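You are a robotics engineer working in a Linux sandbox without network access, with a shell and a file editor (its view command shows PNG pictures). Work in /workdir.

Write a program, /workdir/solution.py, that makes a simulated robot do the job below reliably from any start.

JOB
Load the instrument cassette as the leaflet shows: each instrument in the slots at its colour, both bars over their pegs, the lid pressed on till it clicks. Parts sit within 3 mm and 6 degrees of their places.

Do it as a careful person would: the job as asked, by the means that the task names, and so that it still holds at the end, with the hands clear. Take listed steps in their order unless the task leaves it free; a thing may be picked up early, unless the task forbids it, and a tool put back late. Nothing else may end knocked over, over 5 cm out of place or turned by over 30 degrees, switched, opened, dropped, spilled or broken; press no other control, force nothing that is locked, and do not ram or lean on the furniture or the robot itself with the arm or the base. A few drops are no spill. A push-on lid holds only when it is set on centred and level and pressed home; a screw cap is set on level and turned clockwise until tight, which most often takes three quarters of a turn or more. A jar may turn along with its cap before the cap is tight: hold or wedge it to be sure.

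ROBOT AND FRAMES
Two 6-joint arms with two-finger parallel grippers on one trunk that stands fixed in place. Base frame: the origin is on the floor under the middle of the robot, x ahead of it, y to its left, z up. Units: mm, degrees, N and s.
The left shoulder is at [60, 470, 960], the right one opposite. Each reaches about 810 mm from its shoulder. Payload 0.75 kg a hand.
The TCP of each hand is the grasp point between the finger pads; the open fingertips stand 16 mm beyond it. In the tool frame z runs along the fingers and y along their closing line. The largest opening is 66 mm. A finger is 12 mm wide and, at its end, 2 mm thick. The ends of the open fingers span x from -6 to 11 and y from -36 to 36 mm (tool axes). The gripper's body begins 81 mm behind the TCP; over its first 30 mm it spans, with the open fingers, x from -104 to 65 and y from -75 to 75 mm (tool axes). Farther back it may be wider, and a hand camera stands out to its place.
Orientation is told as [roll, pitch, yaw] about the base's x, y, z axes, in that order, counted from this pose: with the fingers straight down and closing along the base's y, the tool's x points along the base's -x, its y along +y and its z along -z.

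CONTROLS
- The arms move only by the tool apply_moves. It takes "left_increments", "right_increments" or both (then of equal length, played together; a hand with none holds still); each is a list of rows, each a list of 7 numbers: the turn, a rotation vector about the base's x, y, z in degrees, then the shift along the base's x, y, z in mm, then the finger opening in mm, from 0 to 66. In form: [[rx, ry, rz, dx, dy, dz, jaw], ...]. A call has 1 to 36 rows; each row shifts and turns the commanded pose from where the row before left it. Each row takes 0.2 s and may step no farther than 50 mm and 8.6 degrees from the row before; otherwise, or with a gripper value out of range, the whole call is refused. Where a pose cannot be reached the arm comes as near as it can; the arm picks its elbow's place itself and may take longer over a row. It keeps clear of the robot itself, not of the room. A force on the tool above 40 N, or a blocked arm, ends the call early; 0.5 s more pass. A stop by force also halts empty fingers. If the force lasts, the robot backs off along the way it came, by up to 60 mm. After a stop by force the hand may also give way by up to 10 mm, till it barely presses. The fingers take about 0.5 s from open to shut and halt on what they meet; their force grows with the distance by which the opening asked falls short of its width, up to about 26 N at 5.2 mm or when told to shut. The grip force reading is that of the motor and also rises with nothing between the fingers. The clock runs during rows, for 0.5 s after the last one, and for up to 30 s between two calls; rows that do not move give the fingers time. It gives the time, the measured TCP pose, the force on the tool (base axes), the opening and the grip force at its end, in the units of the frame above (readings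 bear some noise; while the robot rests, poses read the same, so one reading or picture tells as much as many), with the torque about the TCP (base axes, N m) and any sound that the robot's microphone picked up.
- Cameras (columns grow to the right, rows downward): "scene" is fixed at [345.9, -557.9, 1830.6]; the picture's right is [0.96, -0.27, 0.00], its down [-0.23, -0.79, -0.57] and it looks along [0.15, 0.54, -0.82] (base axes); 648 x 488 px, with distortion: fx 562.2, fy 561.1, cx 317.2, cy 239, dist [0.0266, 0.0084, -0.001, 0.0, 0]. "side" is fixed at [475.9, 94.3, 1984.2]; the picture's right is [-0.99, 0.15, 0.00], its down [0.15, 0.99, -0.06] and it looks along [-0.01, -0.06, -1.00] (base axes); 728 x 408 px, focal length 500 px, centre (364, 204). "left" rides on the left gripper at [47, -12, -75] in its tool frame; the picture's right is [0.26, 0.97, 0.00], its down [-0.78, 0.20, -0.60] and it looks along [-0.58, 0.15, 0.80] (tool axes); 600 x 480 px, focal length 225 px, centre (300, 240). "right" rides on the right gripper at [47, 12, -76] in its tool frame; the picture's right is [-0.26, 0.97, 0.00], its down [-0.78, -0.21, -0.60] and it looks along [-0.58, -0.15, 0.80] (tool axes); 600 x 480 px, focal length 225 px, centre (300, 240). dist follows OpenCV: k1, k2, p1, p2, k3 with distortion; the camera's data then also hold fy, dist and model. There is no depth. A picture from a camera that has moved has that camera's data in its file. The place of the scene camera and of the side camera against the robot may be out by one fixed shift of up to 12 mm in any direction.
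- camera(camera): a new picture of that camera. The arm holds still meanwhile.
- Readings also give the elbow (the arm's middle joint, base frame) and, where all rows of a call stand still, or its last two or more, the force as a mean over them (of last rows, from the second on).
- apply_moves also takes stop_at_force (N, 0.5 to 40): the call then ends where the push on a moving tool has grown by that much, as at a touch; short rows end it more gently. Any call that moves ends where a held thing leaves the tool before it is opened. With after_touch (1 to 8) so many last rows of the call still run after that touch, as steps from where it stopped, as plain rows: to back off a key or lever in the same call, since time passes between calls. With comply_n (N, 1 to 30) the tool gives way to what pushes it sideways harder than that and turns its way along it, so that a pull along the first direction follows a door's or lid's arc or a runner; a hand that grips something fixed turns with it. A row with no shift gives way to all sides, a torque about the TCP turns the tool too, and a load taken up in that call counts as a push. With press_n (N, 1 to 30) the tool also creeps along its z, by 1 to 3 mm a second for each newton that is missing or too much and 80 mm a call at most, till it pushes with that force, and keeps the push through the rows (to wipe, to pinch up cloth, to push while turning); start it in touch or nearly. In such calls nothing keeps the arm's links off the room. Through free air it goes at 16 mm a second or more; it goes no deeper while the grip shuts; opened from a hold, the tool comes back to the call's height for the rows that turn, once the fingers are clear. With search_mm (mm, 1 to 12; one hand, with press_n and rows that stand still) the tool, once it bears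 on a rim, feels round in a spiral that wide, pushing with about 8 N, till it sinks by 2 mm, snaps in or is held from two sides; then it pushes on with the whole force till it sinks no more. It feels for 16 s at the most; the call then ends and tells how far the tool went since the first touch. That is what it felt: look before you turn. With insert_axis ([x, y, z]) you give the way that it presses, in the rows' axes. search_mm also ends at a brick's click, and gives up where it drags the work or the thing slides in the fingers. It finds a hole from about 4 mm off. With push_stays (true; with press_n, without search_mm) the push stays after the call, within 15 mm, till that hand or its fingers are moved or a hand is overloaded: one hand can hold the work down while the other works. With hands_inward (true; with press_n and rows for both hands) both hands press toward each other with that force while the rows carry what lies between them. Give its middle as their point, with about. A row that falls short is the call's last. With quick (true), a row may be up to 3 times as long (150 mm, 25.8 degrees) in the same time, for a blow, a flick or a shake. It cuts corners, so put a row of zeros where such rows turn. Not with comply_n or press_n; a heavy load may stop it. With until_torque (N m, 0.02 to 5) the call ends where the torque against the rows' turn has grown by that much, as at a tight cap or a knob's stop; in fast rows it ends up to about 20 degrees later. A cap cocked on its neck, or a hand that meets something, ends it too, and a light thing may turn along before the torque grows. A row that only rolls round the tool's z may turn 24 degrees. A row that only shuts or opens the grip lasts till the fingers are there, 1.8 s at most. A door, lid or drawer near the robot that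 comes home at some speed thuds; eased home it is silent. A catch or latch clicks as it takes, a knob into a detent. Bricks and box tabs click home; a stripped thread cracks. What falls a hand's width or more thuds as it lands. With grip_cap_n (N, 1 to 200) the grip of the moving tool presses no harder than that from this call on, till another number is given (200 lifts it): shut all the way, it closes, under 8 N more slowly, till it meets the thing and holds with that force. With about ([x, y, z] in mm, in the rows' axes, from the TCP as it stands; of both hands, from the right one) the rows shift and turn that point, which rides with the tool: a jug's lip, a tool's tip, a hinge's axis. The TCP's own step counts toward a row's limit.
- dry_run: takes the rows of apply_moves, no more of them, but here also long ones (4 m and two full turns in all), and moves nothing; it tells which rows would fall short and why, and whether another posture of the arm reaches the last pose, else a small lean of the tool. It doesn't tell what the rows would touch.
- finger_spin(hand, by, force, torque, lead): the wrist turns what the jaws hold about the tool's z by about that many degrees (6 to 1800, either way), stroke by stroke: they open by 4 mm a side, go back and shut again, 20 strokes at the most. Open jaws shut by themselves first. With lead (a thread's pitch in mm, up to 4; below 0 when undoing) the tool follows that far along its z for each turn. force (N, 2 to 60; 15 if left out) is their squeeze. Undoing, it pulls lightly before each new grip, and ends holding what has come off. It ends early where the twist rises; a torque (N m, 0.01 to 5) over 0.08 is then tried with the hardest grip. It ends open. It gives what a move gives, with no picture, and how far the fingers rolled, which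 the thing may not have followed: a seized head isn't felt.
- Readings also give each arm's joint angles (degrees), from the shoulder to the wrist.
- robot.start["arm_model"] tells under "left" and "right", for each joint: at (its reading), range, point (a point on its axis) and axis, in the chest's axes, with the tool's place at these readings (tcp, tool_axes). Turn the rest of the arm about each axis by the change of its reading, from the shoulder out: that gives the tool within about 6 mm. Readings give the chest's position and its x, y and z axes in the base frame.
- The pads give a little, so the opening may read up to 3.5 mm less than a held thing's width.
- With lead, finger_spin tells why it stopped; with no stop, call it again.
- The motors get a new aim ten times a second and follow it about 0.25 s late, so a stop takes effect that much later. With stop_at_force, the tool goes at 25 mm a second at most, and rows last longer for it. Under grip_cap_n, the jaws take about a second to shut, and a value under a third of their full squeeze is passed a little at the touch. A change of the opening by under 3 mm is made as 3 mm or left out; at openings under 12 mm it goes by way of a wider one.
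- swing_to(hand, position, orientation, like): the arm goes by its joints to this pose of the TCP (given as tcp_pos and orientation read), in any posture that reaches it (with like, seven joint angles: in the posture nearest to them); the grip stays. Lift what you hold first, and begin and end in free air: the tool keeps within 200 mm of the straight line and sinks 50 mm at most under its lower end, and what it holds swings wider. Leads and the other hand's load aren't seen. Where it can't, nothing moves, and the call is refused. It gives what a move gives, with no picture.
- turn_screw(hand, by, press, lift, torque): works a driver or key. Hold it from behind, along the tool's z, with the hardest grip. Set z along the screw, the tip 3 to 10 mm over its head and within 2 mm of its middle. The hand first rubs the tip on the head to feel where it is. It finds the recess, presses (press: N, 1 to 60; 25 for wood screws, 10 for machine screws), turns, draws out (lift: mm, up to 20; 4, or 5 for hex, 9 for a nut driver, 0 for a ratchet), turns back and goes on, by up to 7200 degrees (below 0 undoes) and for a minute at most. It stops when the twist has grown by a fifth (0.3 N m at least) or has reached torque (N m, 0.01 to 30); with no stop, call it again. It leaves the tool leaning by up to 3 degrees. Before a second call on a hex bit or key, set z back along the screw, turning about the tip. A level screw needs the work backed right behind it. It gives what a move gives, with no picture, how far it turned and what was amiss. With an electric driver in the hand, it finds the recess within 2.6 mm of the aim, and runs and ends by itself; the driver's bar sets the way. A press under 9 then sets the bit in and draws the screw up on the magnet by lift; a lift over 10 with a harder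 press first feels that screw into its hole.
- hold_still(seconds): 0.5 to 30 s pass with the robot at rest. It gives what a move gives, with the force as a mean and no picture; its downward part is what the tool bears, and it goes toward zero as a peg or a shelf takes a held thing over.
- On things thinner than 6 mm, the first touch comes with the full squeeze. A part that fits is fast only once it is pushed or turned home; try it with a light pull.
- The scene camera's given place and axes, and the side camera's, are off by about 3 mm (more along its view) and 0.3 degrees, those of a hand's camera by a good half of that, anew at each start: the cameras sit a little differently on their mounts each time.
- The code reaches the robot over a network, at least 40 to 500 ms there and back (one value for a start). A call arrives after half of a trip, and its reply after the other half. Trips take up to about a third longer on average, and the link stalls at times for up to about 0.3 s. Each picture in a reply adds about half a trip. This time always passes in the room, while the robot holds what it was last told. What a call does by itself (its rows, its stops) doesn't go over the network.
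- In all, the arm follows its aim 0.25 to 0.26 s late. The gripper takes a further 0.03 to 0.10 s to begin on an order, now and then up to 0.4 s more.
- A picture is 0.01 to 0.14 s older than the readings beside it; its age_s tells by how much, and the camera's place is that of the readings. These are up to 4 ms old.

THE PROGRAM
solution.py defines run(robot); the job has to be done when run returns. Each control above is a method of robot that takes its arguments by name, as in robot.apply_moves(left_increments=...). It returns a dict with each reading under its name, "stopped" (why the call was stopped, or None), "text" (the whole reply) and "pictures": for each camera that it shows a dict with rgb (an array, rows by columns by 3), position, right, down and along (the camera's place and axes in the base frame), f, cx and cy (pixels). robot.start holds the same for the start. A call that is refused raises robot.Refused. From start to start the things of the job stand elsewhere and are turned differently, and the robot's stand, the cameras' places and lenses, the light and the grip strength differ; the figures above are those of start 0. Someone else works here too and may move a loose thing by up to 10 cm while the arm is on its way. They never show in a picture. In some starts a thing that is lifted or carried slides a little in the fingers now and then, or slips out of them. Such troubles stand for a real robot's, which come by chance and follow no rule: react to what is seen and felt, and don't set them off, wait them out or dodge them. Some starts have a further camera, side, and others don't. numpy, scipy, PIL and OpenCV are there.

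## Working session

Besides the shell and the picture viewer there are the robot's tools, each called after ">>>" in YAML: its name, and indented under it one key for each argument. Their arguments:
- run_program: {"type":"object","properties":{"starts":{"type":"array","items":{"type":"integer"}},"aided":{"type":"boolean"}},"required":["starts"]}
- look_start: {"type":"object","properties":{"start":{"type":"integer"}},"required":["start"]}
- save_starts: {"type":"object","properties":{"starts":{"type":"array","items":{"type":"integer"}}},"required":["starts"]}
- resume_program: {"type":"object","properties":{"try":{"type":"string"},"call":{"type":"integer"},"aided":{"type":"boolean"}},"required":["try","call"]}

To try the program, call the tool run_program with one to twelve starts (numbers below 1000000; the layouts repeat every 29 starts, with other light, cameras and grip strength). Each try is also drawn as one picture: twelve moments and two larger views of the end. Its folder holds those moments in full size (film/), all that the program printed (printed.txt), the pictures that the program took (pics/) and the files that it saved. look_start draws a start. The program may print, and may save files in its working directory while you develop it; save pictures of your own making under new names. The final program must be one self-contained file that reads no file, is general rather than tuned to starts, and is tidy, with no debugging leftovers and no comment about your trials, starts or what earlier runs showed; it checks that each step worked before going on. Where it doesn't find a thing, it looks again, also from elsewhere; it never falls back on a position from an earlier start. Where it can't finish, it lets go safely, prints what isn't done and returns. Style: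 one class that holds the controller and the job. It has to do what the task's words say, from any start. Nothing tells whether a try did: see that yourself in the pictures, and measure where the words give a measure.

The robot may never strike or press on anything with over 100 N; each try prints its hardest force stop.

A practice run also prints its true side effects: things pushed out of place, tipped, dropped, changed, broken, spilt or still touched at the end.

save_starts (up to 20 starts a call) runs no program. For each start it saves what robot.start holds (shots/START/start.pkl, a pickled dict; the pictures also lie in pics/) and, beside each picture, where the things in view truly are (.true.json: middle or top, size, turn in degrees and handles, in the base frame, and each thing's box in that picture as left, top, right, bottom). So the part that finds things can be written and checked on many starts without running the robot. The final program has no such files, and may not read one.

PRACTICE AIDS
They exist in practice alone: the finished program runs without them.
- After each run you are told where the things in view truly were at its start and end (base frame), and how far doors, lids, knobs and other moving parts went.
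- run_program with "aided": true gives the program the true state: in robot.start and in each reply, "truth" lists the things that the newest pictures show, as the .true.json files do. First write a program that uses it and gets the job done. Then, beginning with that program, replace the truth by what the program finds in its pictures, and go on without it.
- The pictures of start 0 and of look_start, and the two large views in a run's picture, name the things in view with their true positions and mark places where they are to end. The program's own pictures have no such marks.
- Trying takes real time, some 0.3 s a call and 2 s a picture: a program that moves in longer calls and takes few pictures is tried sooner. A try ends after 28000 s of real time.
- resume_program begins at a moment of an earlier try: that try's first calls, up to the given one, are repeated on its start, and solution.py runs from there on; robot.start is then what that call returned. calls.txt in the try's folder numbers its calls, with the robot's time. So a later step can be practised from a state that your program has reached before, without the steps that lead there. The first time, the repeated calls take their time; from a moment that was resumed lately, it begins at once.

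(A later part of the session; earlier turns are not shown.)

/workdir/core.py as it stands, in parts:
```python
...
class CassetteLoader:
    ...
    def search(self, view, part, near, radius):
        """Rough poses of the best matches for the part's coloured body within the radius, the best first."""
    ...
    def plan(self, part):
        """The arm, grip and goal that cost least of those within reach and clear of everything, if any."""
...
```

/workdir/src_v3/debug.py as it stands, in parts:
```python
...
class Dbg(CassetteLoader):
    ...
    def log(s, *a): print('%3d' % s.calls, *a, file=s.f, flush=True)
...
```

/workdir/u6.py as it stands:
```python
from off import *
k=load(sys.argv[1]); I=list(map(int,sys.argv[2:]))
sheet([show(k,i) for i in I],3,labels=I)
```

>>> run_program:
  starts: [203,219,227,223,210,216,229,228,230,231,212,205]

```text
start 203: the program ran to its end; ended at 756 s after 376 calls; force stops 0; side effects: none; picture: runs/033_start203/film.png
truly, at the start (base frame, mm): blue mirror middle [486.0, 236.0, 925.0], turned -86.0 degrees; red explorer middle [465.0, 327.0, 925.0], turned -86.0 degrees; green scaler middle [475.0, 173.0, 925.0], turned -86.0 degrees; yellow excavator middle [467.0, 297.0, 925.0], turned -86.0 degrees; purple plugger middle [473.0, 204.0, 925.0], turned -86.0 degrees; orange burnisher middle [469.0, 266.0, 925.0], turned -86.0 degrees; retaining bar middle [616.0, 249.0, 921.0], turned -86.0 degrees; retaining bar middle [629.0, 49.0, 921.0], turned -86.0 degrees; cassette lid middle [471.0, -205.0, 920.0], turned -83.0 degrees; instrument cassette middle [484.0, 46.0, 927.0], turned -86.0 degrees; instrument board middle [524.0, 37.0, 914.0], turned -86.0 degrees
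truly, at the end (base frame, mm): blue mirror middle [493.0, 109.0, 926.0], turned -86.0 degrees; red explorer middle [480.0, 84.0, 926.0], turned -85.0 degrees; green scaler middle [481.0, 58.0, 926.0], turned -86.0 degrees; yellow excavator middle [485.0, 33.0, 926.0], turned -85.0 degrees; purple plugger middle [486.0, 9.0, 926.0], turned -86.0 degrees; orange burnisher middle [489.0, -16.0, 926.0], turned -86.0 degrees; retaining bar middle [516.0, 48.0, 936.0], turned -86.0 degrees; retaining bar middle [637.0, 46.0, 923.0], turned -77.0 degrees; cassette lid middle [471.0, -206.0, 920.0], turned -83.0 degrees; rumpled scrub top middle [709.0, 532.0, 944.0], its own corners (two of the hem, then the upper outer ends) [[724.0, 439.0, 903.0], [690.0, 541.0, 902.0], [843.0, 460.0, 912.0], [654.0, 459.0, 901.0]], the middle of its top edge [734.0, 645.0, 905.0], 12% lying open
ok fir 0.3 0.1 c219 p6
second bar: the fingers didn't get hold of it
second bar: there is no way to grip it
second bar: there is no way to grip it
second bar: the fingers didn't get hold of it
FAILED sec 188.5 -15.8 c271 p18
giving up on the second bar
Not in place: second bar, lid

start 219: the program ran to its end; ended at 593 s after 318 calls; force stops 0; side effects: none; picture: runs/033_start219/film.png
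truly, at the start (base frame, mm): blue mirror middle [499.0, 185.0, 925.0], turned -97.0 degrees; red explorer middle [495.0, 279.0, 925.0], turned -97.0 degrees; green scaler middle [477.0, 125.0, 925.0], turned -97.0 degrees; yellow excavator middle [491.0, 248.0, 925.0], turned -97.0 degrees; purple plugger middle [481.0, 156.0, 925.0], turned -97.0 degrees; orange burnisher middle [488.0, 218.0, 925.0], turned -97.0 degrees; retaining bar middle [629.0, 175.0, 921.0], turned -97.0 degrees; retaining bar middle [606.0, -24.0, 921.0], turned -97.0 degrees; cassette lid middle [458.0, -222.0, 922.0], turned -97.0 degrees; instrument cassette middle [463.0, -1.0, 927.0], turned -97.0 degrees; instrument board middle [501.0, -17.0, 914.0], turned -97.0 degrees
truly, at the end (base frame, mm): blue mirror middle [484.0, 60.0, 926.0], turned -97.0 degrees; red explorer middle [466.0, 37.0, 926.0], turned -97.0 degrees; green scaler middle [463.0, 12.0, 926.0], turned -97.0 degrees; yellow excavator middle [460.0, -13.0, 926.0], turned -97.0 degrees; purple plugger middle [458.0, -38.0, 926.0], turned -96.0 degrees; orange burnisher middle [456.0, -62.0, 926.0], turned -97.0 degrees; retaining bar middle [496.0, -5.0, 936.0], turned -96.0 degrees; retaining bar middle [429.0, 3.0, 936.0], turned -97.0 degrees; cassette lid middle [463.0, -1.0, 953.0], turned -96.0 degrees; folded scrub top middle [697.0, -521.0, 929.0], turned -95.0 degrees; folded scrub top middle [703.0, -517.0, 909.0], turned -98.0 degrees
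The cassette is loaded and closed.

start 227: the program ran to its end; ended at 825 s after 363 calls; force stops 0; side effects: none; picture: runs/033_start227/film.png
truly, at the start (base frame, mm): blue mirror middle [525.0, 211.0, 925.0], turned -95.0 degrees; red explorer middle [518.0, 305.0, 925.0], turned -95.0 degrees; green scaler middle [506.0, 151.0, 925.0], turned -95.0 degrees; yellow excavator middle [516.0, 274.0, 925.0], turned -95.0 degrees; purple plugger middle [508.0, 182.0, 925.0], turned -95.0 degrees; orange burnisher middle [513.0, 243.0, 925.0], turned -95.0 degrees; retaining bar middle [656.0, 205.0, 921.0], turned -95.0 degrees; retaining bar middle [639.0, 6.0, 921.0], turned -95.0 degrees; cassette lid middle [497.0, -197.0, 922.0], turned -95.0 degrees; instrument cassette middle [495.0, 24.0, 927.0], turned -95.0 degrees; instrument board middle [534.0, 9.0, 914.0], turned -95.0 degrees
truly, at the end (base frame, mm): blue mirror middle [514.0, 86.0, 926.0], turned -94.0 degrees; red explorer middle [497.0, 62.0, 926.0], turned -94.0 degrees; green scaler middle [497.0, 37.0, 926.0], turned -95.0 degrees; yellow excavator middle [494.0, 12.0, 926.0], turned -94.0 degrees; purple plugger middle [491.0, -13.0, 926.0], turned -94.0 degrees; orange burnisher middle [490.0, -38.0, 926.0], turned -94.0 degrees; retaining bar middle [529.0, 22.0, 936.0], turned -95.0 degrees; retaining bar middle [462.0, 27.0, 936.0], turned -94.0 degrees; cassette lid middle [495.0, 24.0, 953.0], turned -95.0 degrees
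ok fir 0.3 -1.1 c194 p6
ok sec 0.3 -1.2 c240 p8
The cassette is loaded and closed.

start 223: the program ran to its end; ended at 625 s after 308 calls; force stops 0; side effects: none; picture: runs/033_start223/film.png
truly, at the start (base frame, mm): blue mirror middle [481.0, 196.0, 925.0], turned -95.0 degrees; red explorer middle [474.0, 290.0, 925.0], turned -95.0 degrees; green scaler middle [461.0, 135.0, 925.0], turned -95.0 degrees; yellow excavator middle [472.0, 259.0, 925.0], turned -95.0 degrees; purple plugger middle [464.0, 166.0, 925.0], turned -95.0 degrees; orange burnisher middle [469.0, 228.0, 925.0], turned -95.0 degrees; retaining bar middle [611.0, 189.0, 921.0], turned -95.0 degrees; retaining bar middle [594.0, -10.0, 921.0], turned -95.0 degrees; cassette lid middle [452.0, -213.0, 922.0], turned -95.0 degrees; instrument cassette middle [451.0, 9.0, 927.0], turned -95.0 degrees; instrument board middle [489.0, -6.0, 914.0], turned -95.0 degrees
truly, at the end (base frame, mm): blue mirror middle [469.0, 71.0, 926.0], turned -95.0 degrees; red explorer middle [453.0, 48.0, 926.0], turned -95.0 degrees; green scaler middle [450.0, 23.0, 926.0], turned -95.0 degrees; yellow excavator middle [449.0, -2.0, 926.0], turned -95.0 degrees; purple plugger middle [448.0, -27.0, 926.0], turned -95.0 degrees; orange burnisher middle [444.0, -52.0, 926.0], turned -95.0 degrees; retaining bar middle [484.0, 8.0, 936.0], turned -95.0 degrees; retaining bar middle [416.0, 13.0, 936.0], turned -95.0 degrees; cassette lid middle [450.0, 10.0, 953.0], turned -95.0 degrees; folded scrub top middle [700.0, -504.0, 929.0], turned -94.0 degrees; folded scrub top middle [706.0, -500.0, 909.0], turned -96.0 degrees; rumpled scrub top middle [747.0, 455.0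, 944.0], its own corners (two of the hem, then the upper outer ends) [[747.0, 361.0, 903.0], [729.0, 468.0, 902.0], [869.0, 364.0, 912.0], [681.0, 392.0, 901.0]], the middle of its top edge [788.0, 563.0, 905.0], 12% lying open
The cassette is loaded and closed.

start 210: the program ran to its end; ended at 584 s after 317 calls; force stops 0; side effects: none; picture: runs/033_start210/film.png
truly, at the start (base frame, mm): blue mirror middle [469.0, 217.0, 925.0], turned -86.0 degrees; red explorer middle [447.0, 308.0, 925.0], turned -86.0 degrees; green scaler middle [459.0, 154.0, 925.0], turned -86.0 degrees; yellow excavator middle [449.0, 277.0, 925.0], turned -86.0 degrees; purple plugger middle [456.0, 185.0, 925.0], turned -86.0 degrees; orange burnisher middle [452.0, 247.0, 925.0], turned -86.0 degrees; retaining bar middle [598.0, 231.0, 921.0], turned -86.0 degrees; retaining bar middle [613.0, 31.0, 921.0], turned -86.0 degrees; cassette lid middle [504.0, -191.0, 922.0], turned -86.0 degrees; instrument cassette middle [468.0, 27.0, 927.0], turned -86.0 degrees; instrument board middle [509.0, 18.0, 914.0], turned -86.0 degrees
truly, at the end (base frame, mm): blue mirror middle [477.0, 91.0, 926.0], turned -86.0 degrees; red explorer middle [465.0, 65.0, 926.0], turned -86.0 degrees; green scaler middle [467.0, 40.0, 926.0], turned -86.0 degrees; yellow excavator middle [468.0, 15.0, 926.0], turned -86.0 degrees; purple plugger middle [470.0, -11.0, 926.0], turned -86.0 degrees; orange burnisher middle [473.0, -35.0, 926.0], turned -86.0 degrees; retaining bar middle [502.0, 29.0, 936.0], turned -85.0 degrees; retaining bar middle [434.0, 25.0, 936.0], turned -86.0 degrees; cassette lid middle [468.0, 27.0, 953.0], turned -86.0 degrees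; rumpled scrub top middle [690.0, 515.0, 944.0], its own corners (two of the hem, then the upper outer ends) [[705.0, 422.0, 903.0], [670.0, 524.0, 902.0], [824.0, 445.0, 912.0], [635.0, 442.0, 901.0]], the middle of its top edge [714.0, 628.0, 905.0], 12% lying open
The cassette is loaded and closed.

start 216: the program ran to its end; ended at 707 s after 317 calls; force stops 0; side effects: none; picture: runs/033_start216/film.png
truly, at the start (base frame, mm): blue mirror middle [535.0, 220.0, 925.0], turned -101.0 degrees; red explorer middle [538.0, 314.0, 925.0], turned -101.0 degrees; green scaler middle [508.0, 162.0, 925.0], turned -101.0 degrees; yellow excavator middle [532.0, 284.0, 925.0], turned -101.0 degrees; purple plugger middle [514.0, 193.0, 925.0], turned -101.0 degrees; orange burnisher middle [526.0, 254.0, 925.0], turned -101.0 degrees; retaining bar middle [663.0, 200.0, 921.0], turned -101.0 degrees; retaining bar middle [625.0, 3.0, 921.0], turned -101.0 degrees; cassette lid middle [461.0, -183.0, 922.0], turned -101.0 degrees; instrument cassette middle [484.0, 38.0, 927.0], turned -101.0 degrees; instrument board middle [521.0, 18.0, 914.0], turned -101.0 degrees
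truly, at the end (base frame, mm): blue mirror middle [509.0, 97.0, 926.0], turned -101.0 degrees; red explorer middle [490.0, 75.0, 926.0], turned -101.0 degrees; green scaler middle [485.0, 50.0, 926.0], turned -101.0 degrees; yellow excavator middle [480.0, 26.0, 926.0], turned -101.0 degrees; purple plugger middle [475.0, 1.0, 926.0], turned -102.0 degrees; orange burnisher middle [471.0, -24.0, 926.0], turned -101.0 degrees; retaining bar middle [517.0, 31.0, 936.0], turned -101.0 degrees; retaining bar middle [450.0, 45.0, 936.0], turned -101.0 degrees; cassette lid middle [484.0, 38.0, 953.0], turned -101.0 degrees; folded scrub top middle [676.0, -499.0, 929.0], turned -100.0 degrees; folded scrub top middle [682.0, -496.0, 909.0], turned -102.0 degrees
The cassette is loaded and closed.

start 229: the program ran to its end; ended at 622 s after 312 calls; force stops 0; side effects: none; picture: runs/033_start229/film.png
truly, at the start (base frame, mm): blue mirror middle [513.0, 216.0, 925.0], turned -100.0 degrees; red explorer middle [514.0, 310.0, 925.0], turned -100.0 degrees; green scaler middle [488.0, 158.0, 925.0], turned -100.0 degrees; yellow excavator middle [509.0, 280.0, 925.0], turned -100.0 degrees; purple plugger middle [493.0, 188.0, 925.0], turned -100.0 degrees; orange burnisher middle [504.0, 249.0, 925.0], turned -100.0 degrees; retaining bar middle [642.0, 198.0, 921.0], turned -100.0 degrees; retaining bar middle [608.0, 1.0, 921.0], turned -100.0 degrees; cassette lid middle [448.0, -188.0, 922.0], turned -100.0 degrees; instrument cassette middle [466.0, 33.0, 927.0], turned -100.0 degrees; instrument board middle [503.0, 14.0, 914.0], turned -100.0 degrees; folded scrub top middle [669.0, -500.0, 929.0], turned -99.0 degrees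; folded scrub top middle [675.0, -497.0, 909.0], turned -101.0 degrees
truly, at the end (base frame, mm): blue mirror middle [491.0, 92.0, 926.0], turned -100.0 degrees; red explorer middle [472.0, 70.0, 926.0], turned -100.0 degrees; green scaler middle [468.0, 46.0, 926.0], turned -100.0 degrees; yellow excavator middle [463.0, 21.0, 926.0], turned -100.0 degrees; purple plugger middle [459.0, -3.0, 926.0], turned -100.0 degrees; orange burnisher middle [454.0, -28.0, 926.0], turned -100.0 degrees; retaining bar middle [500.0, 28.0, 936.0], turned -100.0 degrees; retaining bar middle [432.0, 39.0, 936.0], turned -100.0 degrees; cassette lid middle [466.0, 33.0, 953.0], turned -100.0 degrees; folded scrub top middle [669.0, -500.0, 929.0], turned -99.0 degrees; folded scrub top middle [675.0, -497.0, 909.0], turned -101.0 degrees
The cassette is loaded and closed.

start 228: the program ran to its end; ended at 640 s after 321 calls; force stops 0; side effects: none; picture: runs/033_start228/film.png
truly, at the start (base frame, mm): blue mirror middle [477.0, 229.0, 925.0], turned -94.0 degrees; red explorer middle [469.0, 323.0, 925.0], turned -94.0 degrees; green scaler middle [459.0, 168.0, 925.0], turned -94.0 degrees; yellow excavator middle [467.0, 292.0, 925.0], turned -94.0 degrees; purple plugger middle [461.0, 199.0, 925.0], turned -94.0 degrees; orange burnisher middle [465.0, 261.0, 925.0], turned -94.0 degrees; retaining bar middle [608.0, 225.0, 921.0], turned -94.0 degrees; retaining bar middle [595.0, 26.0, 921.0], turned -94.0 degrees; cassette lid middle [423.0, -196.0, 922.0], turned -94.0 degrees; instrument cassette middle [451.0, 42.0, 927.0], turned -94.0 degrees; instrument board middle [490.0, 28.0, 914.0], turned -94.0 degrees
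truly, at the end (base frame, mm): blue mirror middle [468.0, 104.0, 926.0], turned -94.0 degrees; red explorer middle [452.0, 80.0, 926.0], turned -94.0 degrees; green scaler middle [451.0, 55.0, 926.0], turned -94.0 degrees; yellow excavator middle [449.0, 30.0, 926.0], turned -94.0 degrees; purple plugger middle [447.0, 5.0, 926.0], turned -94.0 degrees; orange burnisher middle [445.0, -20.0, 926.0], turned -94.0 degrees; retaining bar middle [484.0, 40.0, 936.0], turned -94.0 degrees; retaining bar middle [417.0, 44.0, 936.0], turned -94.0 degrees; cassette lid middle [450.0, 42.0, 953.0], turned -94.0 degrees; folded scrub top middle [710.0, -466.0, 929.0], turned -92.0 degrees; folded scrub top middle [716.0, -462.0, 909.0], turned -95.0 degrees; instrument cassette middle [450.0, 42.0, 927.0], turned -94.0 degrees; rumpled scrub top middle [738.0, 494.0, 944.0], its own corners (two of the hem, then the upper outer ends) [[740.0, 400.0, 903.0], [720.0, 506.0, 902.0], [861.0, 406.0, 912.0], [674.0, 429.0, 901.0]], the middle of its top edge [777.0, 602.0, 905.0], 12% lying open
ok ora 0.4 -0.3 c119 p6
The cassette is loaded and closed.

start 230: the program ran to its end; ended at 711 s after 336 calls; force stops 0; side effects: none; picture: runs/033_start230/film.png
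truly, at the start (base frame, mm): blue mirror middle [419.0, 242.0, 925.0], turned -82.0 degrees; red explorer middle [391.0, 332.0, 925.0], turned -82.0 degrees; green scaler middle [413.0, 179.0, 925.0], turned -82.0 degrees; yellow excavator middle [395.0, 301.0, 925.0], turned -82.0 degrees; purple plugger middle [408.0, 209.0, 925.0], turned -82.0 degrees; orange burnisher middle [400.0, 271.0, 925.0], turned -82.0 degrees; retaining bar middle [547.0, 265.0, 921.0], turned -82.0 degrees; retaining bar middle [576.0, 67.0, 921.0], turned -82.0 degrees; cassette lid middle [482.0, -162.0, 922.0], turned -82.0 degrees; instrument cassette middle [431.0, 53.0, 927.0], turned -82.0 degrees; instrument board middle [472.0, 47.0, 914.0], turned -82.0 degrees
truly, at the end (base frame, mm): blue mirror middle [437.0, 117.0, 926.0], turned -82.0 degrees; red explorer middle [425.0, 90.0, 926.0], turned -82.0 degrees; green scaler middle [429.0, 66.0, 926.0], turned -82.0 degrees; yellow excavator middle [432.0, 41.0, 926.0], turned -82.0 degrees; purple plugger middle [435.0, 17.0, 926.0], turned -82.0 degrees; orange burnisher middle [439.0, -8.0, 926.0], turned -82.0 degrees; retaining bar middle [464.0, 59.0, 936.0], turned -82.0 degrees; retaining bar middle [397.0, 49.0, 936.0], turned -82.0 degrees; cassette lid middle [431.0, 53.0, 953.0], turned -82.0 degrees; rumpled scrub top middle [618.0, 555.0, 944.0], its own corners (two of the hem, then the upper outer ends) [[640.0, 463.0, 903.0], [598.0, 563.0, 902.0], [758.0, 494.0, 912.0], [569.0, 478.0, 901.0]], the middle of its top edge [635.0, 669.0, 905.0], 12% lying open; instrument cassette middle [431.0, 53.0, 927.0], turned -82.0 degrees
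ok sec 0.5 -1.0 c235 p6
The cassette is loaded and closed.

start 231: the program ran to its end; ended at 715 s after 346 calls; force stops 0; side effects: none; picture: runs/033_start231/film.png
truly, at the start (base frame, mm): blue mirror middle [480.0, 306.0, 925.0], turned -77.0 degrees; red explorer middle [445.0, 393.0, 925.0], turned -77.0 degrees; green scaler middle [479.0, 242.0, 925.0], turned -77.0 degrees; yellow excavator middle [452.0, 363.0, 925.0], turned -77.0 degrees; purple plugger middle [472.0, 272.0, 925.0], turned -77.0 degrees; orange burnisher middle [459.0, 333.0, 925.0], turned -77.0 degrees; retaining bar middle [606.0, 338.0, 921.0], turned -77.0 degrees; retaining bar middle [650.0, 143.0, 921.0], turned -77.0 degrees; cassette lid middle [575.0, -93.0, 922.0], turned -77.0 degrees; instrument cassette middle [507.0, 118.0, 927.0], turned -77.0 degrees; instrument board middle [549.0, 115.0, 914.0], turned -77.0 degrees
truly, at the end (base frame, mm): blue mirror middle [508.0, 183.0, 926.0], turned -77.0 degrees; red explorer middle [498.0, 155.0, 926.0], turned -78.0 degrees; green scaler middle [506.0, 131.0, 926.0], turned -77.0 degrees; yellow excavator middle [509.0, 106.0, 926.0], turned -78.0 degrees; purple plugger middle [516.0, 82.0, 926.0], turned -77.0 degrees; orange burnisher middle [520.0, 57.0, 926.0], turned -77.0 degrees; retaining bar middle [540.0, 126.0, 936.0], turned -77.0 degrees; retaining bar middle [474.0, 111.0, 936.0], turned -77.0 degrees; cassette lid middle [507.0, 118.0, 953.0], turned -77.0 degrees; instrument cassette middle [507.0, 118.0, 927.0], turned -77.0 degrees; rumpled scrub top middle [655.0, 633.0, 944.0], its own corners (two of the hem, then the upper outer ends) [[684.0, 543.0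, 903.0], [634.0, 639.0, 902.0], [799.0, 583.0, 912.0], [612.0, 553.0, 901.0]], the middle of its top edge [662.0, 748.0, 905.0], 12% lying open; instrument board middle [549.0, 115.0, 914.0], turned -77.0 degrees
   !! 266 stopped in row 4 (right hand): the held thing left the tool; the commanded pose is now the measured one | ['stopped in row 4 (right hand): the held thing left the tool; the commanded pose is now the measured one']
lid: the right arm was stopped: stopped in row 4 (right hand): the held thing left the tool; the commanded pose is now the measured one
ok lid 0.4 0.2 c248 p13
The cassette is loaded and closed.

start 212: the program ran to its end; ended at 602 s after 316 calls; force stops 0; side effects: none; picture: runs/033_start212/film.png
truly, at the start (base frame, mm): blue mirror middle [467.0, 216.0, 925.0], turned -97.0 degrees; red explorer middle [463.0, 310.0, 925.0], turned -97.0 degrees; green scaler middle [445.0, 156.0, 925.0], turned -97.0 degrees; yellow excavator middle [459.0, 279.0, 925.0], turned -97.0 degrees; purple plugger middle [449.0, 187.0, 925.0], turned -97.0 degrees; orange burnisher middle [456.0, 249.0, 925.0], turned -97.0 degrees; retaining bar middle [597.0, 206.0, 921.0], turned -97.0 degrees; retaining bar middle [574.0, 7.0, 921.0], turned -97.0 degrees; cassette lid middle [426.0, -191.0, 922.0], turned -97.0 degrees; instrument cassette middle [431.0, 30.0, 927.0], turned -97.0 degrees; instrument board middle [469.0, 14.0, 914.0], turned -97.0 degrees; folded scrub top middle [665.0, -490.0, 929.0], turned -95.0 degrees; folded scrub top middle [671.0, -486.0, 909.0], turned -98.0 degrees
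truly, at the end (base frame, mm): blue mirror middle [453.0, 91.0, 926.0], turned -97.0 degrees; red explorer middle [435.0, 68.0, 926.0], turned -97.0 degrees; green scaler middle [432.0, 44.0, 926.0], turned -97.0 degrees; yellow excavator middle [428.0, 18.0, 926.0], turned -97.0 degrees; purple plugger middle [426.0, -7.0, 926.0], turned -96.0 degrees; orange burnisher middle [423.0, -31.0, 926.0], turned -96.0 degrees; retaining bar middle [464.0, 27.0, 936.0], turned -97.0 degrees; retaining bar middle [397.0, 34.0, 936.0], turned -97.0 degrees; cassette lid middle [431.0, 31.0, 953.0], turned -96.0 degrees; folded scrub top middle [665.0, -490.0, 929.0], turned -95.0 degrees; folded scrub top middle [671.0, -486.0, 909.0], turned -98.0 degrees; rumpled scrub top middle [740.0, 468.0, 944.0], its own corners (two of the hem, then the upper outer ends) [[737.0, 374.0, 903.0], [722.0, 481.0, 902.0], [859.0, 373.0, 912.0], [673.0, 406.0, 901.0]], the middle of its top edge [785.0, 574.0, 905.0], 12% lying open
   !! 271 stopped in row 7 (right hand): the held thing left the tool; the commanded pose is now the measured one | ['stopped in row 7 (right hand): the held thing left the tool; the commanded pose is now the measured one']
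lid: the right arm was stopped: stopped in row 7 (right hand): the held thing left the tool; the commanded pose is now the measured one
ok lid 0.3 0.4 c255 p8
The cassette is loaded and closed.

start 205: the program ran to its end; ended at 568 s after 298 calls; force stops 0; side effects: none; picture: runs/033_start205/film.png
truly, at the start (base frame, mm): blue mirror middle [445.0, 231.0, 925.0], turned -93.0 degrees; red explorer middle [435.0, 324.0, 925.0], turned -93.0 degrees; green scaler middle [428.0, 169.0, 925.0], turned -93.0 degrees; yellow excavator middle [433.0, 293.0, 925.0], turned -93.0 degrees; purple plugger middle [429.0, 200.0, 925.0], turned -93.0 degrees; orange burnisher middle [432.0, 262.0, 925.0], turned -93.0 degrees; retaining bar middle [576.0, 229.0, 921.0], turned -93.0 degrees; retaining bar middle [566.0, 29.0, 921.0], turned -93.0 degrees; cassette lid middle [431.0, -179.0, 922.0], turned -93.0 degrees; instrument cassette middle [422.0, 43.0, 927.0], turned -93.0 degrees; instrument board middle [461.0, 29.0, 914.0], turned -93.0 degrees
truly, at the end (base frame, mm): blue mirror middle [439.0, 105.0, 926.0], turned -93.0 degrees; red explorer middle [424.0, 82.0, 926.0], turned -93.0 degrees; green scaler middle [423.0, 56.0, 926.0], turned -93.0 degrees; yellow excavator middle [421.0, 32.0, 926.0], turned -93.0 degrees; purple plugger middle [422.0, 6.0, 926.0], turned -92.0 degrees; orange burnisher middle [419.0, -18.0, 926.0], turned -93.0 degrees; retaining bar middle [457.0, 42.0, 936.0], turned -93.0 degrees; retaining bar middle [389.0, 46.0, 936.0], turned -93.0 degrees; cassette lid middle [423.0, 44.0, 953.0], turned -93.0 degrees; folded scrub top middle [690.0, -460.0, 929.0], turned -91.0 degrees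; folded scrub top middle [696.0, -456.0, 909.0], turned -94.0 degrees; rumpled scrub top middle [701.0, 500.0, 944.0], its own corners (two of the hem, then the upper outer ends) [[705.0, 406.0, 903.0], [682.0, 512.0, 902.0], [826.0, 414.0, 912.0], [638.0, 434.0, 901.0]], the middle of its top edge [738.0, 609.0, 905.0], 12% lying open; instrument cassette middle [423.0, 44.0, 927.0], turned -93.0 degrees
The cassette is loaded and closed.
```

```bash
cd /workdir && sed -n '/PLAN second/,$p' runs/033_start203/log.txt | grep -v "floor v" | cut -c1-190 | head -64
```

```text
271 PLAN second bar left z [ 0.56  0.26 -0.79] y [ 0.14 -0.96 -0.22] off -38.0 jaw 22.2 goal [-34.    0.   23.5   0.    0.  -90. ] 0.5
276   CASSETTE MOVED [ 1.2 -2.6  0.   0.   0.   0.3]
276    spot v51 second bar [145.6  -7.    8.2   0.   -0.  -90.4] ((340, 340, 340, -0.02, 1), array([1.13, 0.24]))
278    spot v52 second bar [145.7  -6.8   8.2   0.   -0.  -90.4] ((273, 271, 278, -0.11, 0), array([0.82, 0.11]))
281    settle True 2 [-1.   1.1 -1.6 -1.   1.1 -1.4] -> [-0.5  0.7  0.9 -0.4  0.7  1. ] F [6.4, -4.2, -0.3]
283    lower 14.2 2 [ 2.9 -1.9 14.6  2.9 -1.9 13.8] F [-0.4, 1.4, 12.7]
289    settle True 6 [ 2.3 -1.6 -0.9  2.3 -1.6 -1.2] -> [0.9 0.3 1.  0.8 0.4 1.3] F [2.7, -1.2, -0.1]
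290    lower -0.8 1 [ 0.9  0.6 -1.1  1.1  0.6 -0.5] F [-0.3, -1.0, 0.7]
290    settle True 0 [ 0.9  0.6 -1.1  1.1  0.6 -0.5] -> [ 0.9  0.6 -1.1  1.1  0.6 -0.5] F [-0.3, -1.0, 0.7]
290    lower -0.8 0 [ 0.9  0.6 -1.1  1.1  0.6 -0.5] F [-0.3, -1.0, 0.7]
290    settle True 0 [ 0.9  0.6 -1.1  1.1  0.6 -0.5] -> [ 0.9  0.6 -1.1  1.1  0.6 -0.5] F [-0.3, -1.0, 0.7]
291    jaw 0 8.9 31.3
293    jaw 15.9 15.8 0.0
300   CASSETTE MOVED [-0.2 -1.2  0.   0.   0.   0.2]
300    spot v53 second bar [155.2  -9.4   7.4   0.1   4.7 -82.7] ((273, 226, 326, -2.31, 1), array([ 3.58, -3.45]))
300 PLAN second bar left z [ 0.63  0.18 -0.75] y [ 0.28 -0.96 -0.  ] off -25.0 jaw 28.4 goal [-34.   -0.   23.5   0.    0.  -90. ] 2.5
305    spot v54 second bar [154.5  -9.7   9.5  -6.1   2.7 -81.3] ((300, 290, 340, -1.8, 1), array([-5.69, -2.84]))
305 PLAN second bar left z [ 0.66  0.27 -0.7 ] y [ 0.27 -0.96 -0.1 ] off -25.0 jaw 29.3 goal [-34.   -0.   23.5   0.    0.  -90. ] 0.7
307    spot v55 second bar [154.4  -9.5   9.6  -6.2   2.7 -81.4] ((291, 282, 340, -1.8, 1), array([-5.86, -2.54]))
309    spot v56 second bar False ((157, 142, 340, -0.12, 1), array([-7.2, -3. ]))
315    spot v57 second bar [158.4 -17.5  -1.    0.    0.  -81.5] ((235, 226, 263, -1.82, 0), array([2.05, 0.5 ]))
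315 NO PLAN second bar 9.5
317    jaw 66 66.0 0.1
321    spot v58 second bar [158.4 -19.2  -1.    0.    0.  -81.6] ((236, 208, 259, -2.5, 0), array([ 3.95, -0.58]))
321 NO PLAN second bar 9.1
323    jaw 66 66.0 0.1
327    spot v59 second bar [155.1  -9.5   7.    0.1   4.8 -82.7] ((274, 240, 316, -2.27, 1), array([ 3.6 , -3.47]))
327 PLAN second bar left z [ 0.66  0.17 -0.74] y [-0.   -0.97 -0.22] off -25.0 jaw 21.0 goal [-34.   -0.   23.5   0.    0.  -90. ] 1.0
332   CASSETTE MOVED [ 1.1 -2.2  0.   0.   0.   0.2]
332    spot v60 second bar [153.6  -9.4  10.5   6.7   0.1 -81.5] ((272, 260, 340, -1.74, 1), array([ 5.66, -2.42]))
332 PLAN second bar left z [ 0.65  0.09 -0.75] y [ 0.14 -0.99 -0.  ] off -50.0 jaw 27.2 goal [-34.    0.   23.5   0.    0.  -90. ] 0.5
334    spot v61 second bar [153.3  -8.4   9.    0.    3.2 -81.5] ((294, 294, 340, -2.64, 1), array([-0.02, -3.01]))
334 PLAN second bar left z [ 0.63  0.18 -0.75] y [ 0.28 -0.96 -0.  ] off -25.0 jaw 28.4 goal [-34.    0.   23.5   0.    0.  -90. ] 0.9
337    spot v62 second bar [152.8  -8.1   9.3  -0.    3.3 -81.4] ((299, 299, 340, -2.52, 1), array([ 0.79, -3.31]))
339    spot v63 second bar [152.9  -7.2   7.7  -7.9   3.6 -81.1] ((246, 238, 340, -1.76, 1), array([-7.79, -2.63]))
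339 PLAN second bar left z [ 0.66  0.27 -0.7 ] y [ 0.27 -0.96 -0.1 ] off -25.0 jaw 25.3 goal [-34.    0.   23.5   0.    0.  -90. ] 0.7
342    spot v64 second bar [153.   -8.5   9.   -5.9   2.7 -81.4] ((298, 293, 340, -1.84, 1), array([-5.53, -2.61]))
344    spot v65 second bar False ((157, 146, 340, -0.1, 1), array([-7.49, -2.74]))
350   CASSETTE MOVED [-0.2 -1.3  0.   0.   0.   0.3]
350    spot v66 second bar [153.1 -10.4  11.3   0.    0.  -81.4] ((248, 236, 281, -1.82, 0), array([1.96, 0.24]))
350 PLAN second bar left z [ 0.69  0.17 -0.7 ] y [ 0.14 -0.98 -0.1 ] off -25.0 jaw 28.1 goal [-34.    0.   23.5   0.    0.  -90. ] 0.3
355    spot v67 second bar [154.6  -9.1   9.8   0.    3.2 -81.5] ((300, 300, 340, -2.71, 1), array([-0.15, -3.12]))
357    spot v68 second bar [154.4  -7.9   7.7  -0.    4.8 -81.4] ((283, 276, 340, -3.02, 1), array([-0.3 , -4.39]))
359    settle True 1 [ 1.1 -1.   3.1  0.9 -0.9  4. ] -> [-0.6  0.7 -0.5 -0.4  0.8  0.9] F [1.1, -0.4, 1.2]
361    lower 10.6 2 [ 3.4  2.  10.3  3.   2.  10.9] F [-0.6, 1.3, 12.2]
365    settle True 4 [ 2.8  2.3 -5.3  2.4  2.3 -4.1] -> [0.3 0.2 0.4 0.4 0.3 0.7] F [5.6, -2.9, -0.8]
367    lower 12.8 2 [ 3.9  2.2 13.1  3.1  2.  12.4] F [-5.0, 3.5, 16.3]
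369    settle True 2 [ 3.3  2.5 -2.5  2.5  2.4 -2.6] -> [-0.5  0.6  1.8 -0.5  0.5  1.4] F [3.4, -1.6, -0.3]
371    lower 13.2 2 [ 2.9 -0.1 13.8  2.6 -0.3 12.5] F [-0.4, 4.1, 12.4]
371 FAILED sec 188.5 -15.8 c271 p18
373    jaw 35.1 34.6 0.0
```

```bash
cd /workdir && grep "floor v\|MOVED" runs/033_start203/log.txt | grep -v None | cut -c1-150 | tail -32; python3 u6.py 033_start203 51 52 53 54 56 68
```

```text
132     floor v30 l (21, 30, 55, 16, 17) [ 0.12  0.18  0.26 -0.09  0.09 -0.15] mount [-1.49 -2.16  0.45]
141     floor v31 l (31, 73, 120, 19, 19) [ 0.44 -0.53  0.26 -0.09 -0.01 -0.1 ] mount [-0.59 -2.34 -0.55]
144     floor v32 l (28, 70, 92, 21, 21) [ 0.13 -0.03 -0.27 -0.04 -0.07 -0.1 ] mount [-0.28 -2.01 -0.72]
157     floor v33 l (46, 143, 182, 33, 33) [-0.23 -0.8  -0.22  0.14 -0.13  0.38] mount [-1.69 -2.53 -2.2 ]
159     floor v34 l (28, 51, 83, 22, 22) [-0.01 -0.17  0.23 -0.02 -0.    0.4 ] mount [-1.27 -2.84  0.07]
161     floor v35 l (27, 36, 65, 22, 22) [0.09 0.07 0.26 0.   0.01 0.22] mount [-1.17 -2.86  0.11]
171     floor v36 l (31, 77, 113, 25, 26) [-0.18 -0.95  0.02 -0.01 -0.15  0.22] mount [-1.16 -2.4   0.92]
174     floor v37 l (30, 83, 130, 29, 29) [ 0.12 -0.27 -0.13  0.06 -0.04  0.2 ] mount [-1.05 -2.49  0.45]
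183     floor v38 l (46, 146, 180, 38, 38) [-0.38 -0.13 -0.47  0.16 -0.02  0.27] mount [-1.43 -2.94 -1.5 ]
197     floor v41 l (31, 62, 97, 24, 24) [-0.23 -0.39  0.22 -0.   -0.02  0.24] mount [-0.96 -2.18 -0.36]
200     floor v42 l (26, 59, 105, 27, 27) [ 0.12 -0.07 -0.31  0.   -0.04  0.24] mount [-0.99 -2.47 -0.24]
217     floor v43 l (39, 115, 162, 45, 45) [-0.41 -0.61 -0.18 -0.03 -0.1   0.16] mount [-0.63 -2.24 -0.72]
219     floor v44 l (42, 122, 161, 48, 48) [-0.22 -0.42 -0.4   0.03 -0.08  0.13] mount [-0.75 -2.52 -0.7 ]
239     floor v47 l (25, 47, 67, 14, 15) [ 1.04 -1.71  0.92  0.11  0.04  0.24] mount [-0.96 -2.73 -0.22]
239   CASSETTE MOVED [ 0.8 -1.7  0.   0.   0.   0.2]
242     floor v48 l (28, 49, 80, 18, 19) [ 0.   -0.01  0.08  0.19  0.03  0.  ] mount [-0.91 -2.61 -0.3 ]
255     floor v49 l (28, 47, 75, 18, 19) [-0.04  0.15  0.19  0.12  0.04  0.02] mount [-0.95 -2.65 -0.1 ]
271     floor v50 l (47, 124, 159, 40, 40) [-0.98  1.26 -0.23  0.11 -0.05 -0.04] mount [-0.95 -2.72  0.15]
271   CASSETTE MOVED [-0.2 -0.4  0.   0.   0.   0.2]
276     floor v51 l (20, 35, 59, 19, 19) [ 1.39 -2.1   1.55 -0.02  0.02  0.07] mount [-0.88 -2.77  0.52]
276   CASSETTE MOVED [ 1.2 -2.6  0.   0.   0.   0.3]
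278     floor v52 l (16, 35, 35, 5, 5) [ 0.1   0.13  0.59  0.12 -0.21  0.09] mount [-0.75 -2.86  0.24]
300     floor v53 l (55, 105, 155, 41, 42) [-1.39  1.44  0.18  0.08  0.06 -0.11] mount [-0.91 -2.68  0.19]
300   CASSETTE MOVED [-0.2 -1.2  0.   0.   0.   0.2]
315     floor v57 l (67, 132, 169, 50, 50) [ 0.13 -0.07  0.14  0.03  0.05 -0.03] mount [-0.79 -2.64 -0.22]
321     floor v58 l (68, 121, 172, 50, 50) [-0.22 -0.27  0.38 -0.01  0.08  0.03] mount [-0.87 -2.78 -0.07]
327     floor v59 l (58, 105, 158, 41, 45) [ 0.12  0.04  0.24  0.01  0.03 -0.03] mount [-0.89 -2.68 -0.14]
332     floor v60 l (21, 27, 42, 16, 16) [ 1.38 -0.96  1.18  0.05 -0.06  0.05] mount [-0.9  -2.69 -0.01]
332   CASSETTE MOVED [ 1.1 -2.2  0.   0.   0.   0.2]
334     floor v61 l (24, 30, 49, 20, 20) [-0.07 -0.    0.45  0.1  -0.07  0.02] mount [-0.99 -2.78  0.12]
350     floor v66 l (65, 125, 168, 50, 50) [-1.3   0.92 -0.23  0.04 -0.01  0.05] mount [-0.98 -2.76  0.13]
350   CASSETTE MOVED [-0.2 -1.3  0.   0.   0.   0.3]
```

View /workdir/v/a.png

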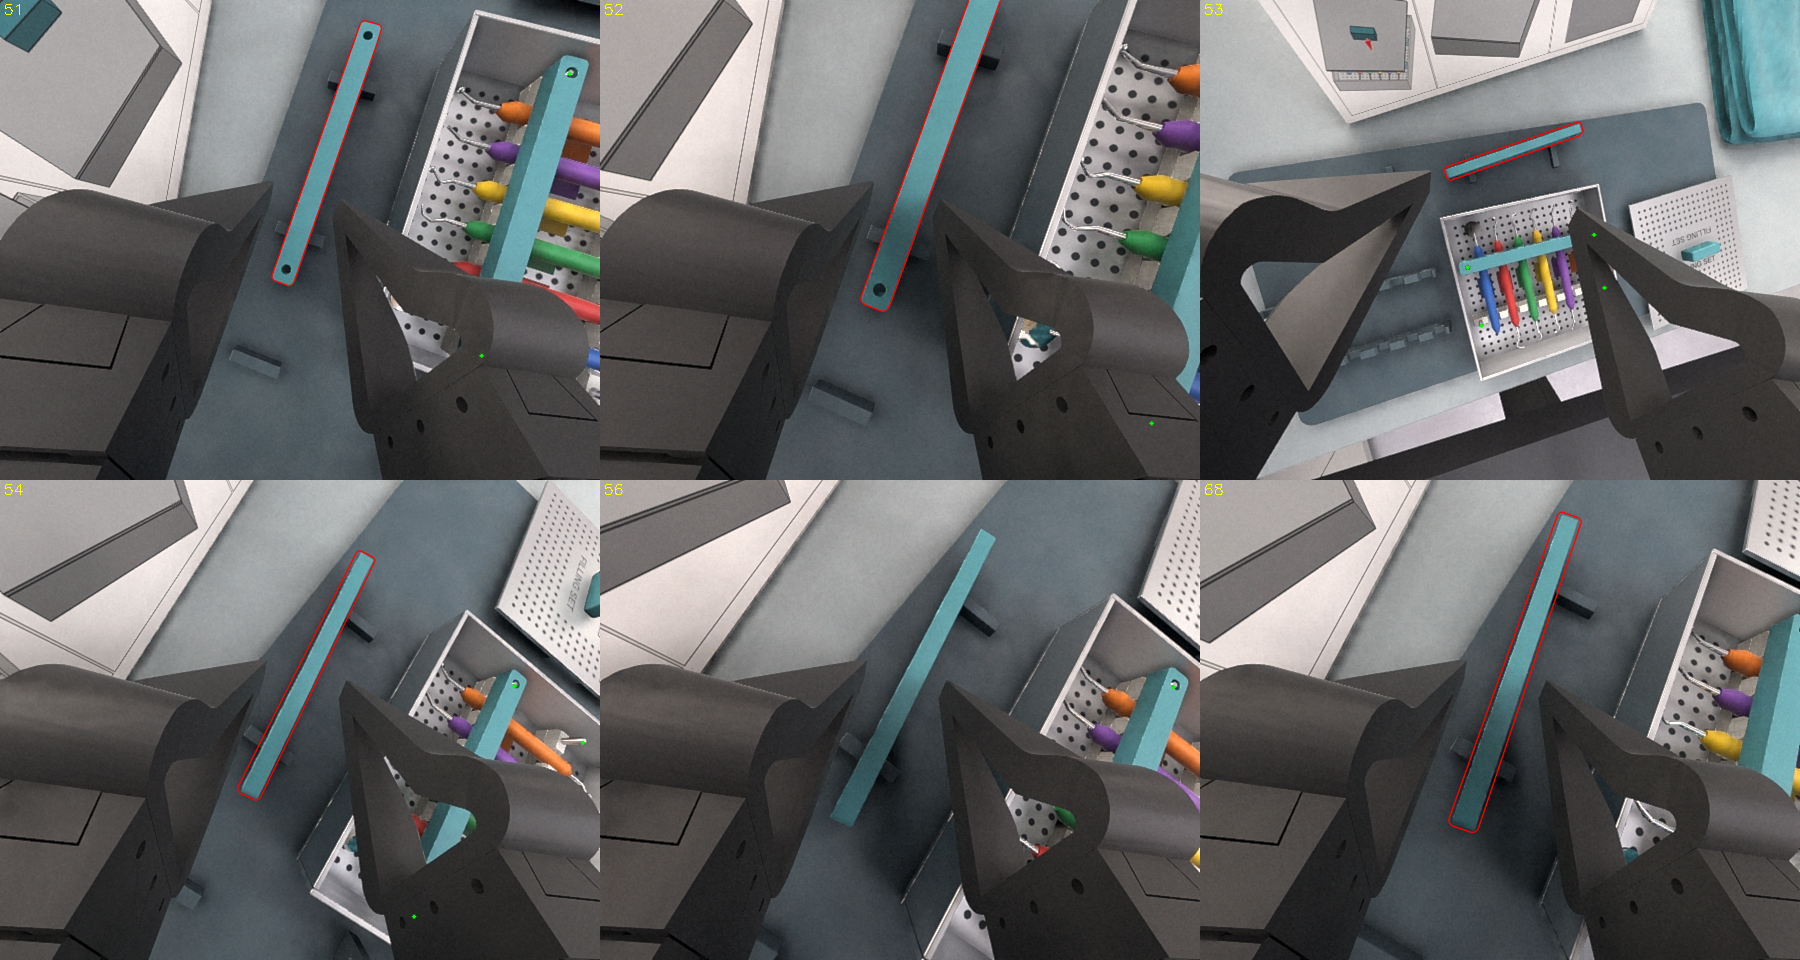

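```bash
cd /workdir && python3 - <<'E'
import re,glob,numpy as np
M=[]
for f in sorted(glob.glob('runs/03[013]*/log.txt')):
    v=[];first=False;plan=None;n=0
    for l in open(f):
        if 'PLAN' in l and 'NO' not in l: first='instrument' in l; plan=l; n=0; picking=True
        if ' jaw 0' in l: picking=False
        if ' lower ' in l and picking:
            n+=1
            if n==1 and float(l.split()[2])>2.5: print(f[5:17],plan[9:100].strip(),'|',l.strip()[7:70])
        m=re.search(r'hand v\d+ True change \[(.*?)\]',l)
        if m and first: v.append(float(m[1].split()[1])); first=False
    M.append(np.median(v))
print(np.round(M,1))
E
```

```text
030_start198 orange instrument left z [ 0.66 -0.08 -0.75] y [-0.   -0.99  0.1 ] off 12.0 jaw 23.9 goal [ | lower 2.6 2 [1.  0.6 2.9 1.  0.5 2.2] F [0.7, -0.9, 4.0]
033_start203 second bar left z [ 0.56  0.26 -0.79] y [ 0.14 -0.96 -0.22] off -38.0 jaw 22.2 goal [-34. | lower 14.2 2 [ 2.9 -1.9 14.6  2.9 -1.9 13.8] F [-0.4, 1.4, 12.7
033_start203 second bar left z [ 0.69  0.17 -0.7 ] y [ 0.14 -0.98 -0.1 ] off -25.0 jaw 28.1 goal [-34. | lower 10.6 2 [ 3.4  2.  10.3  3.   2.  10.9] F [-0.6, 1.3, 12.2
[ 0.8 -0.2  0.1  0.2 -0.1  0.4  0.1  0.1 -0.2 -0.  -0.5  0.3  0.   0.2
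 -0.  -0.4  0.   0.2 -0.2 -0.9 -0.6  0.  -0.4 -0.1  0.4  0.1  0.   0.2
  0.3 -0.  -0.1  0.4 -1.2  0.2  0.4  0. ]
```

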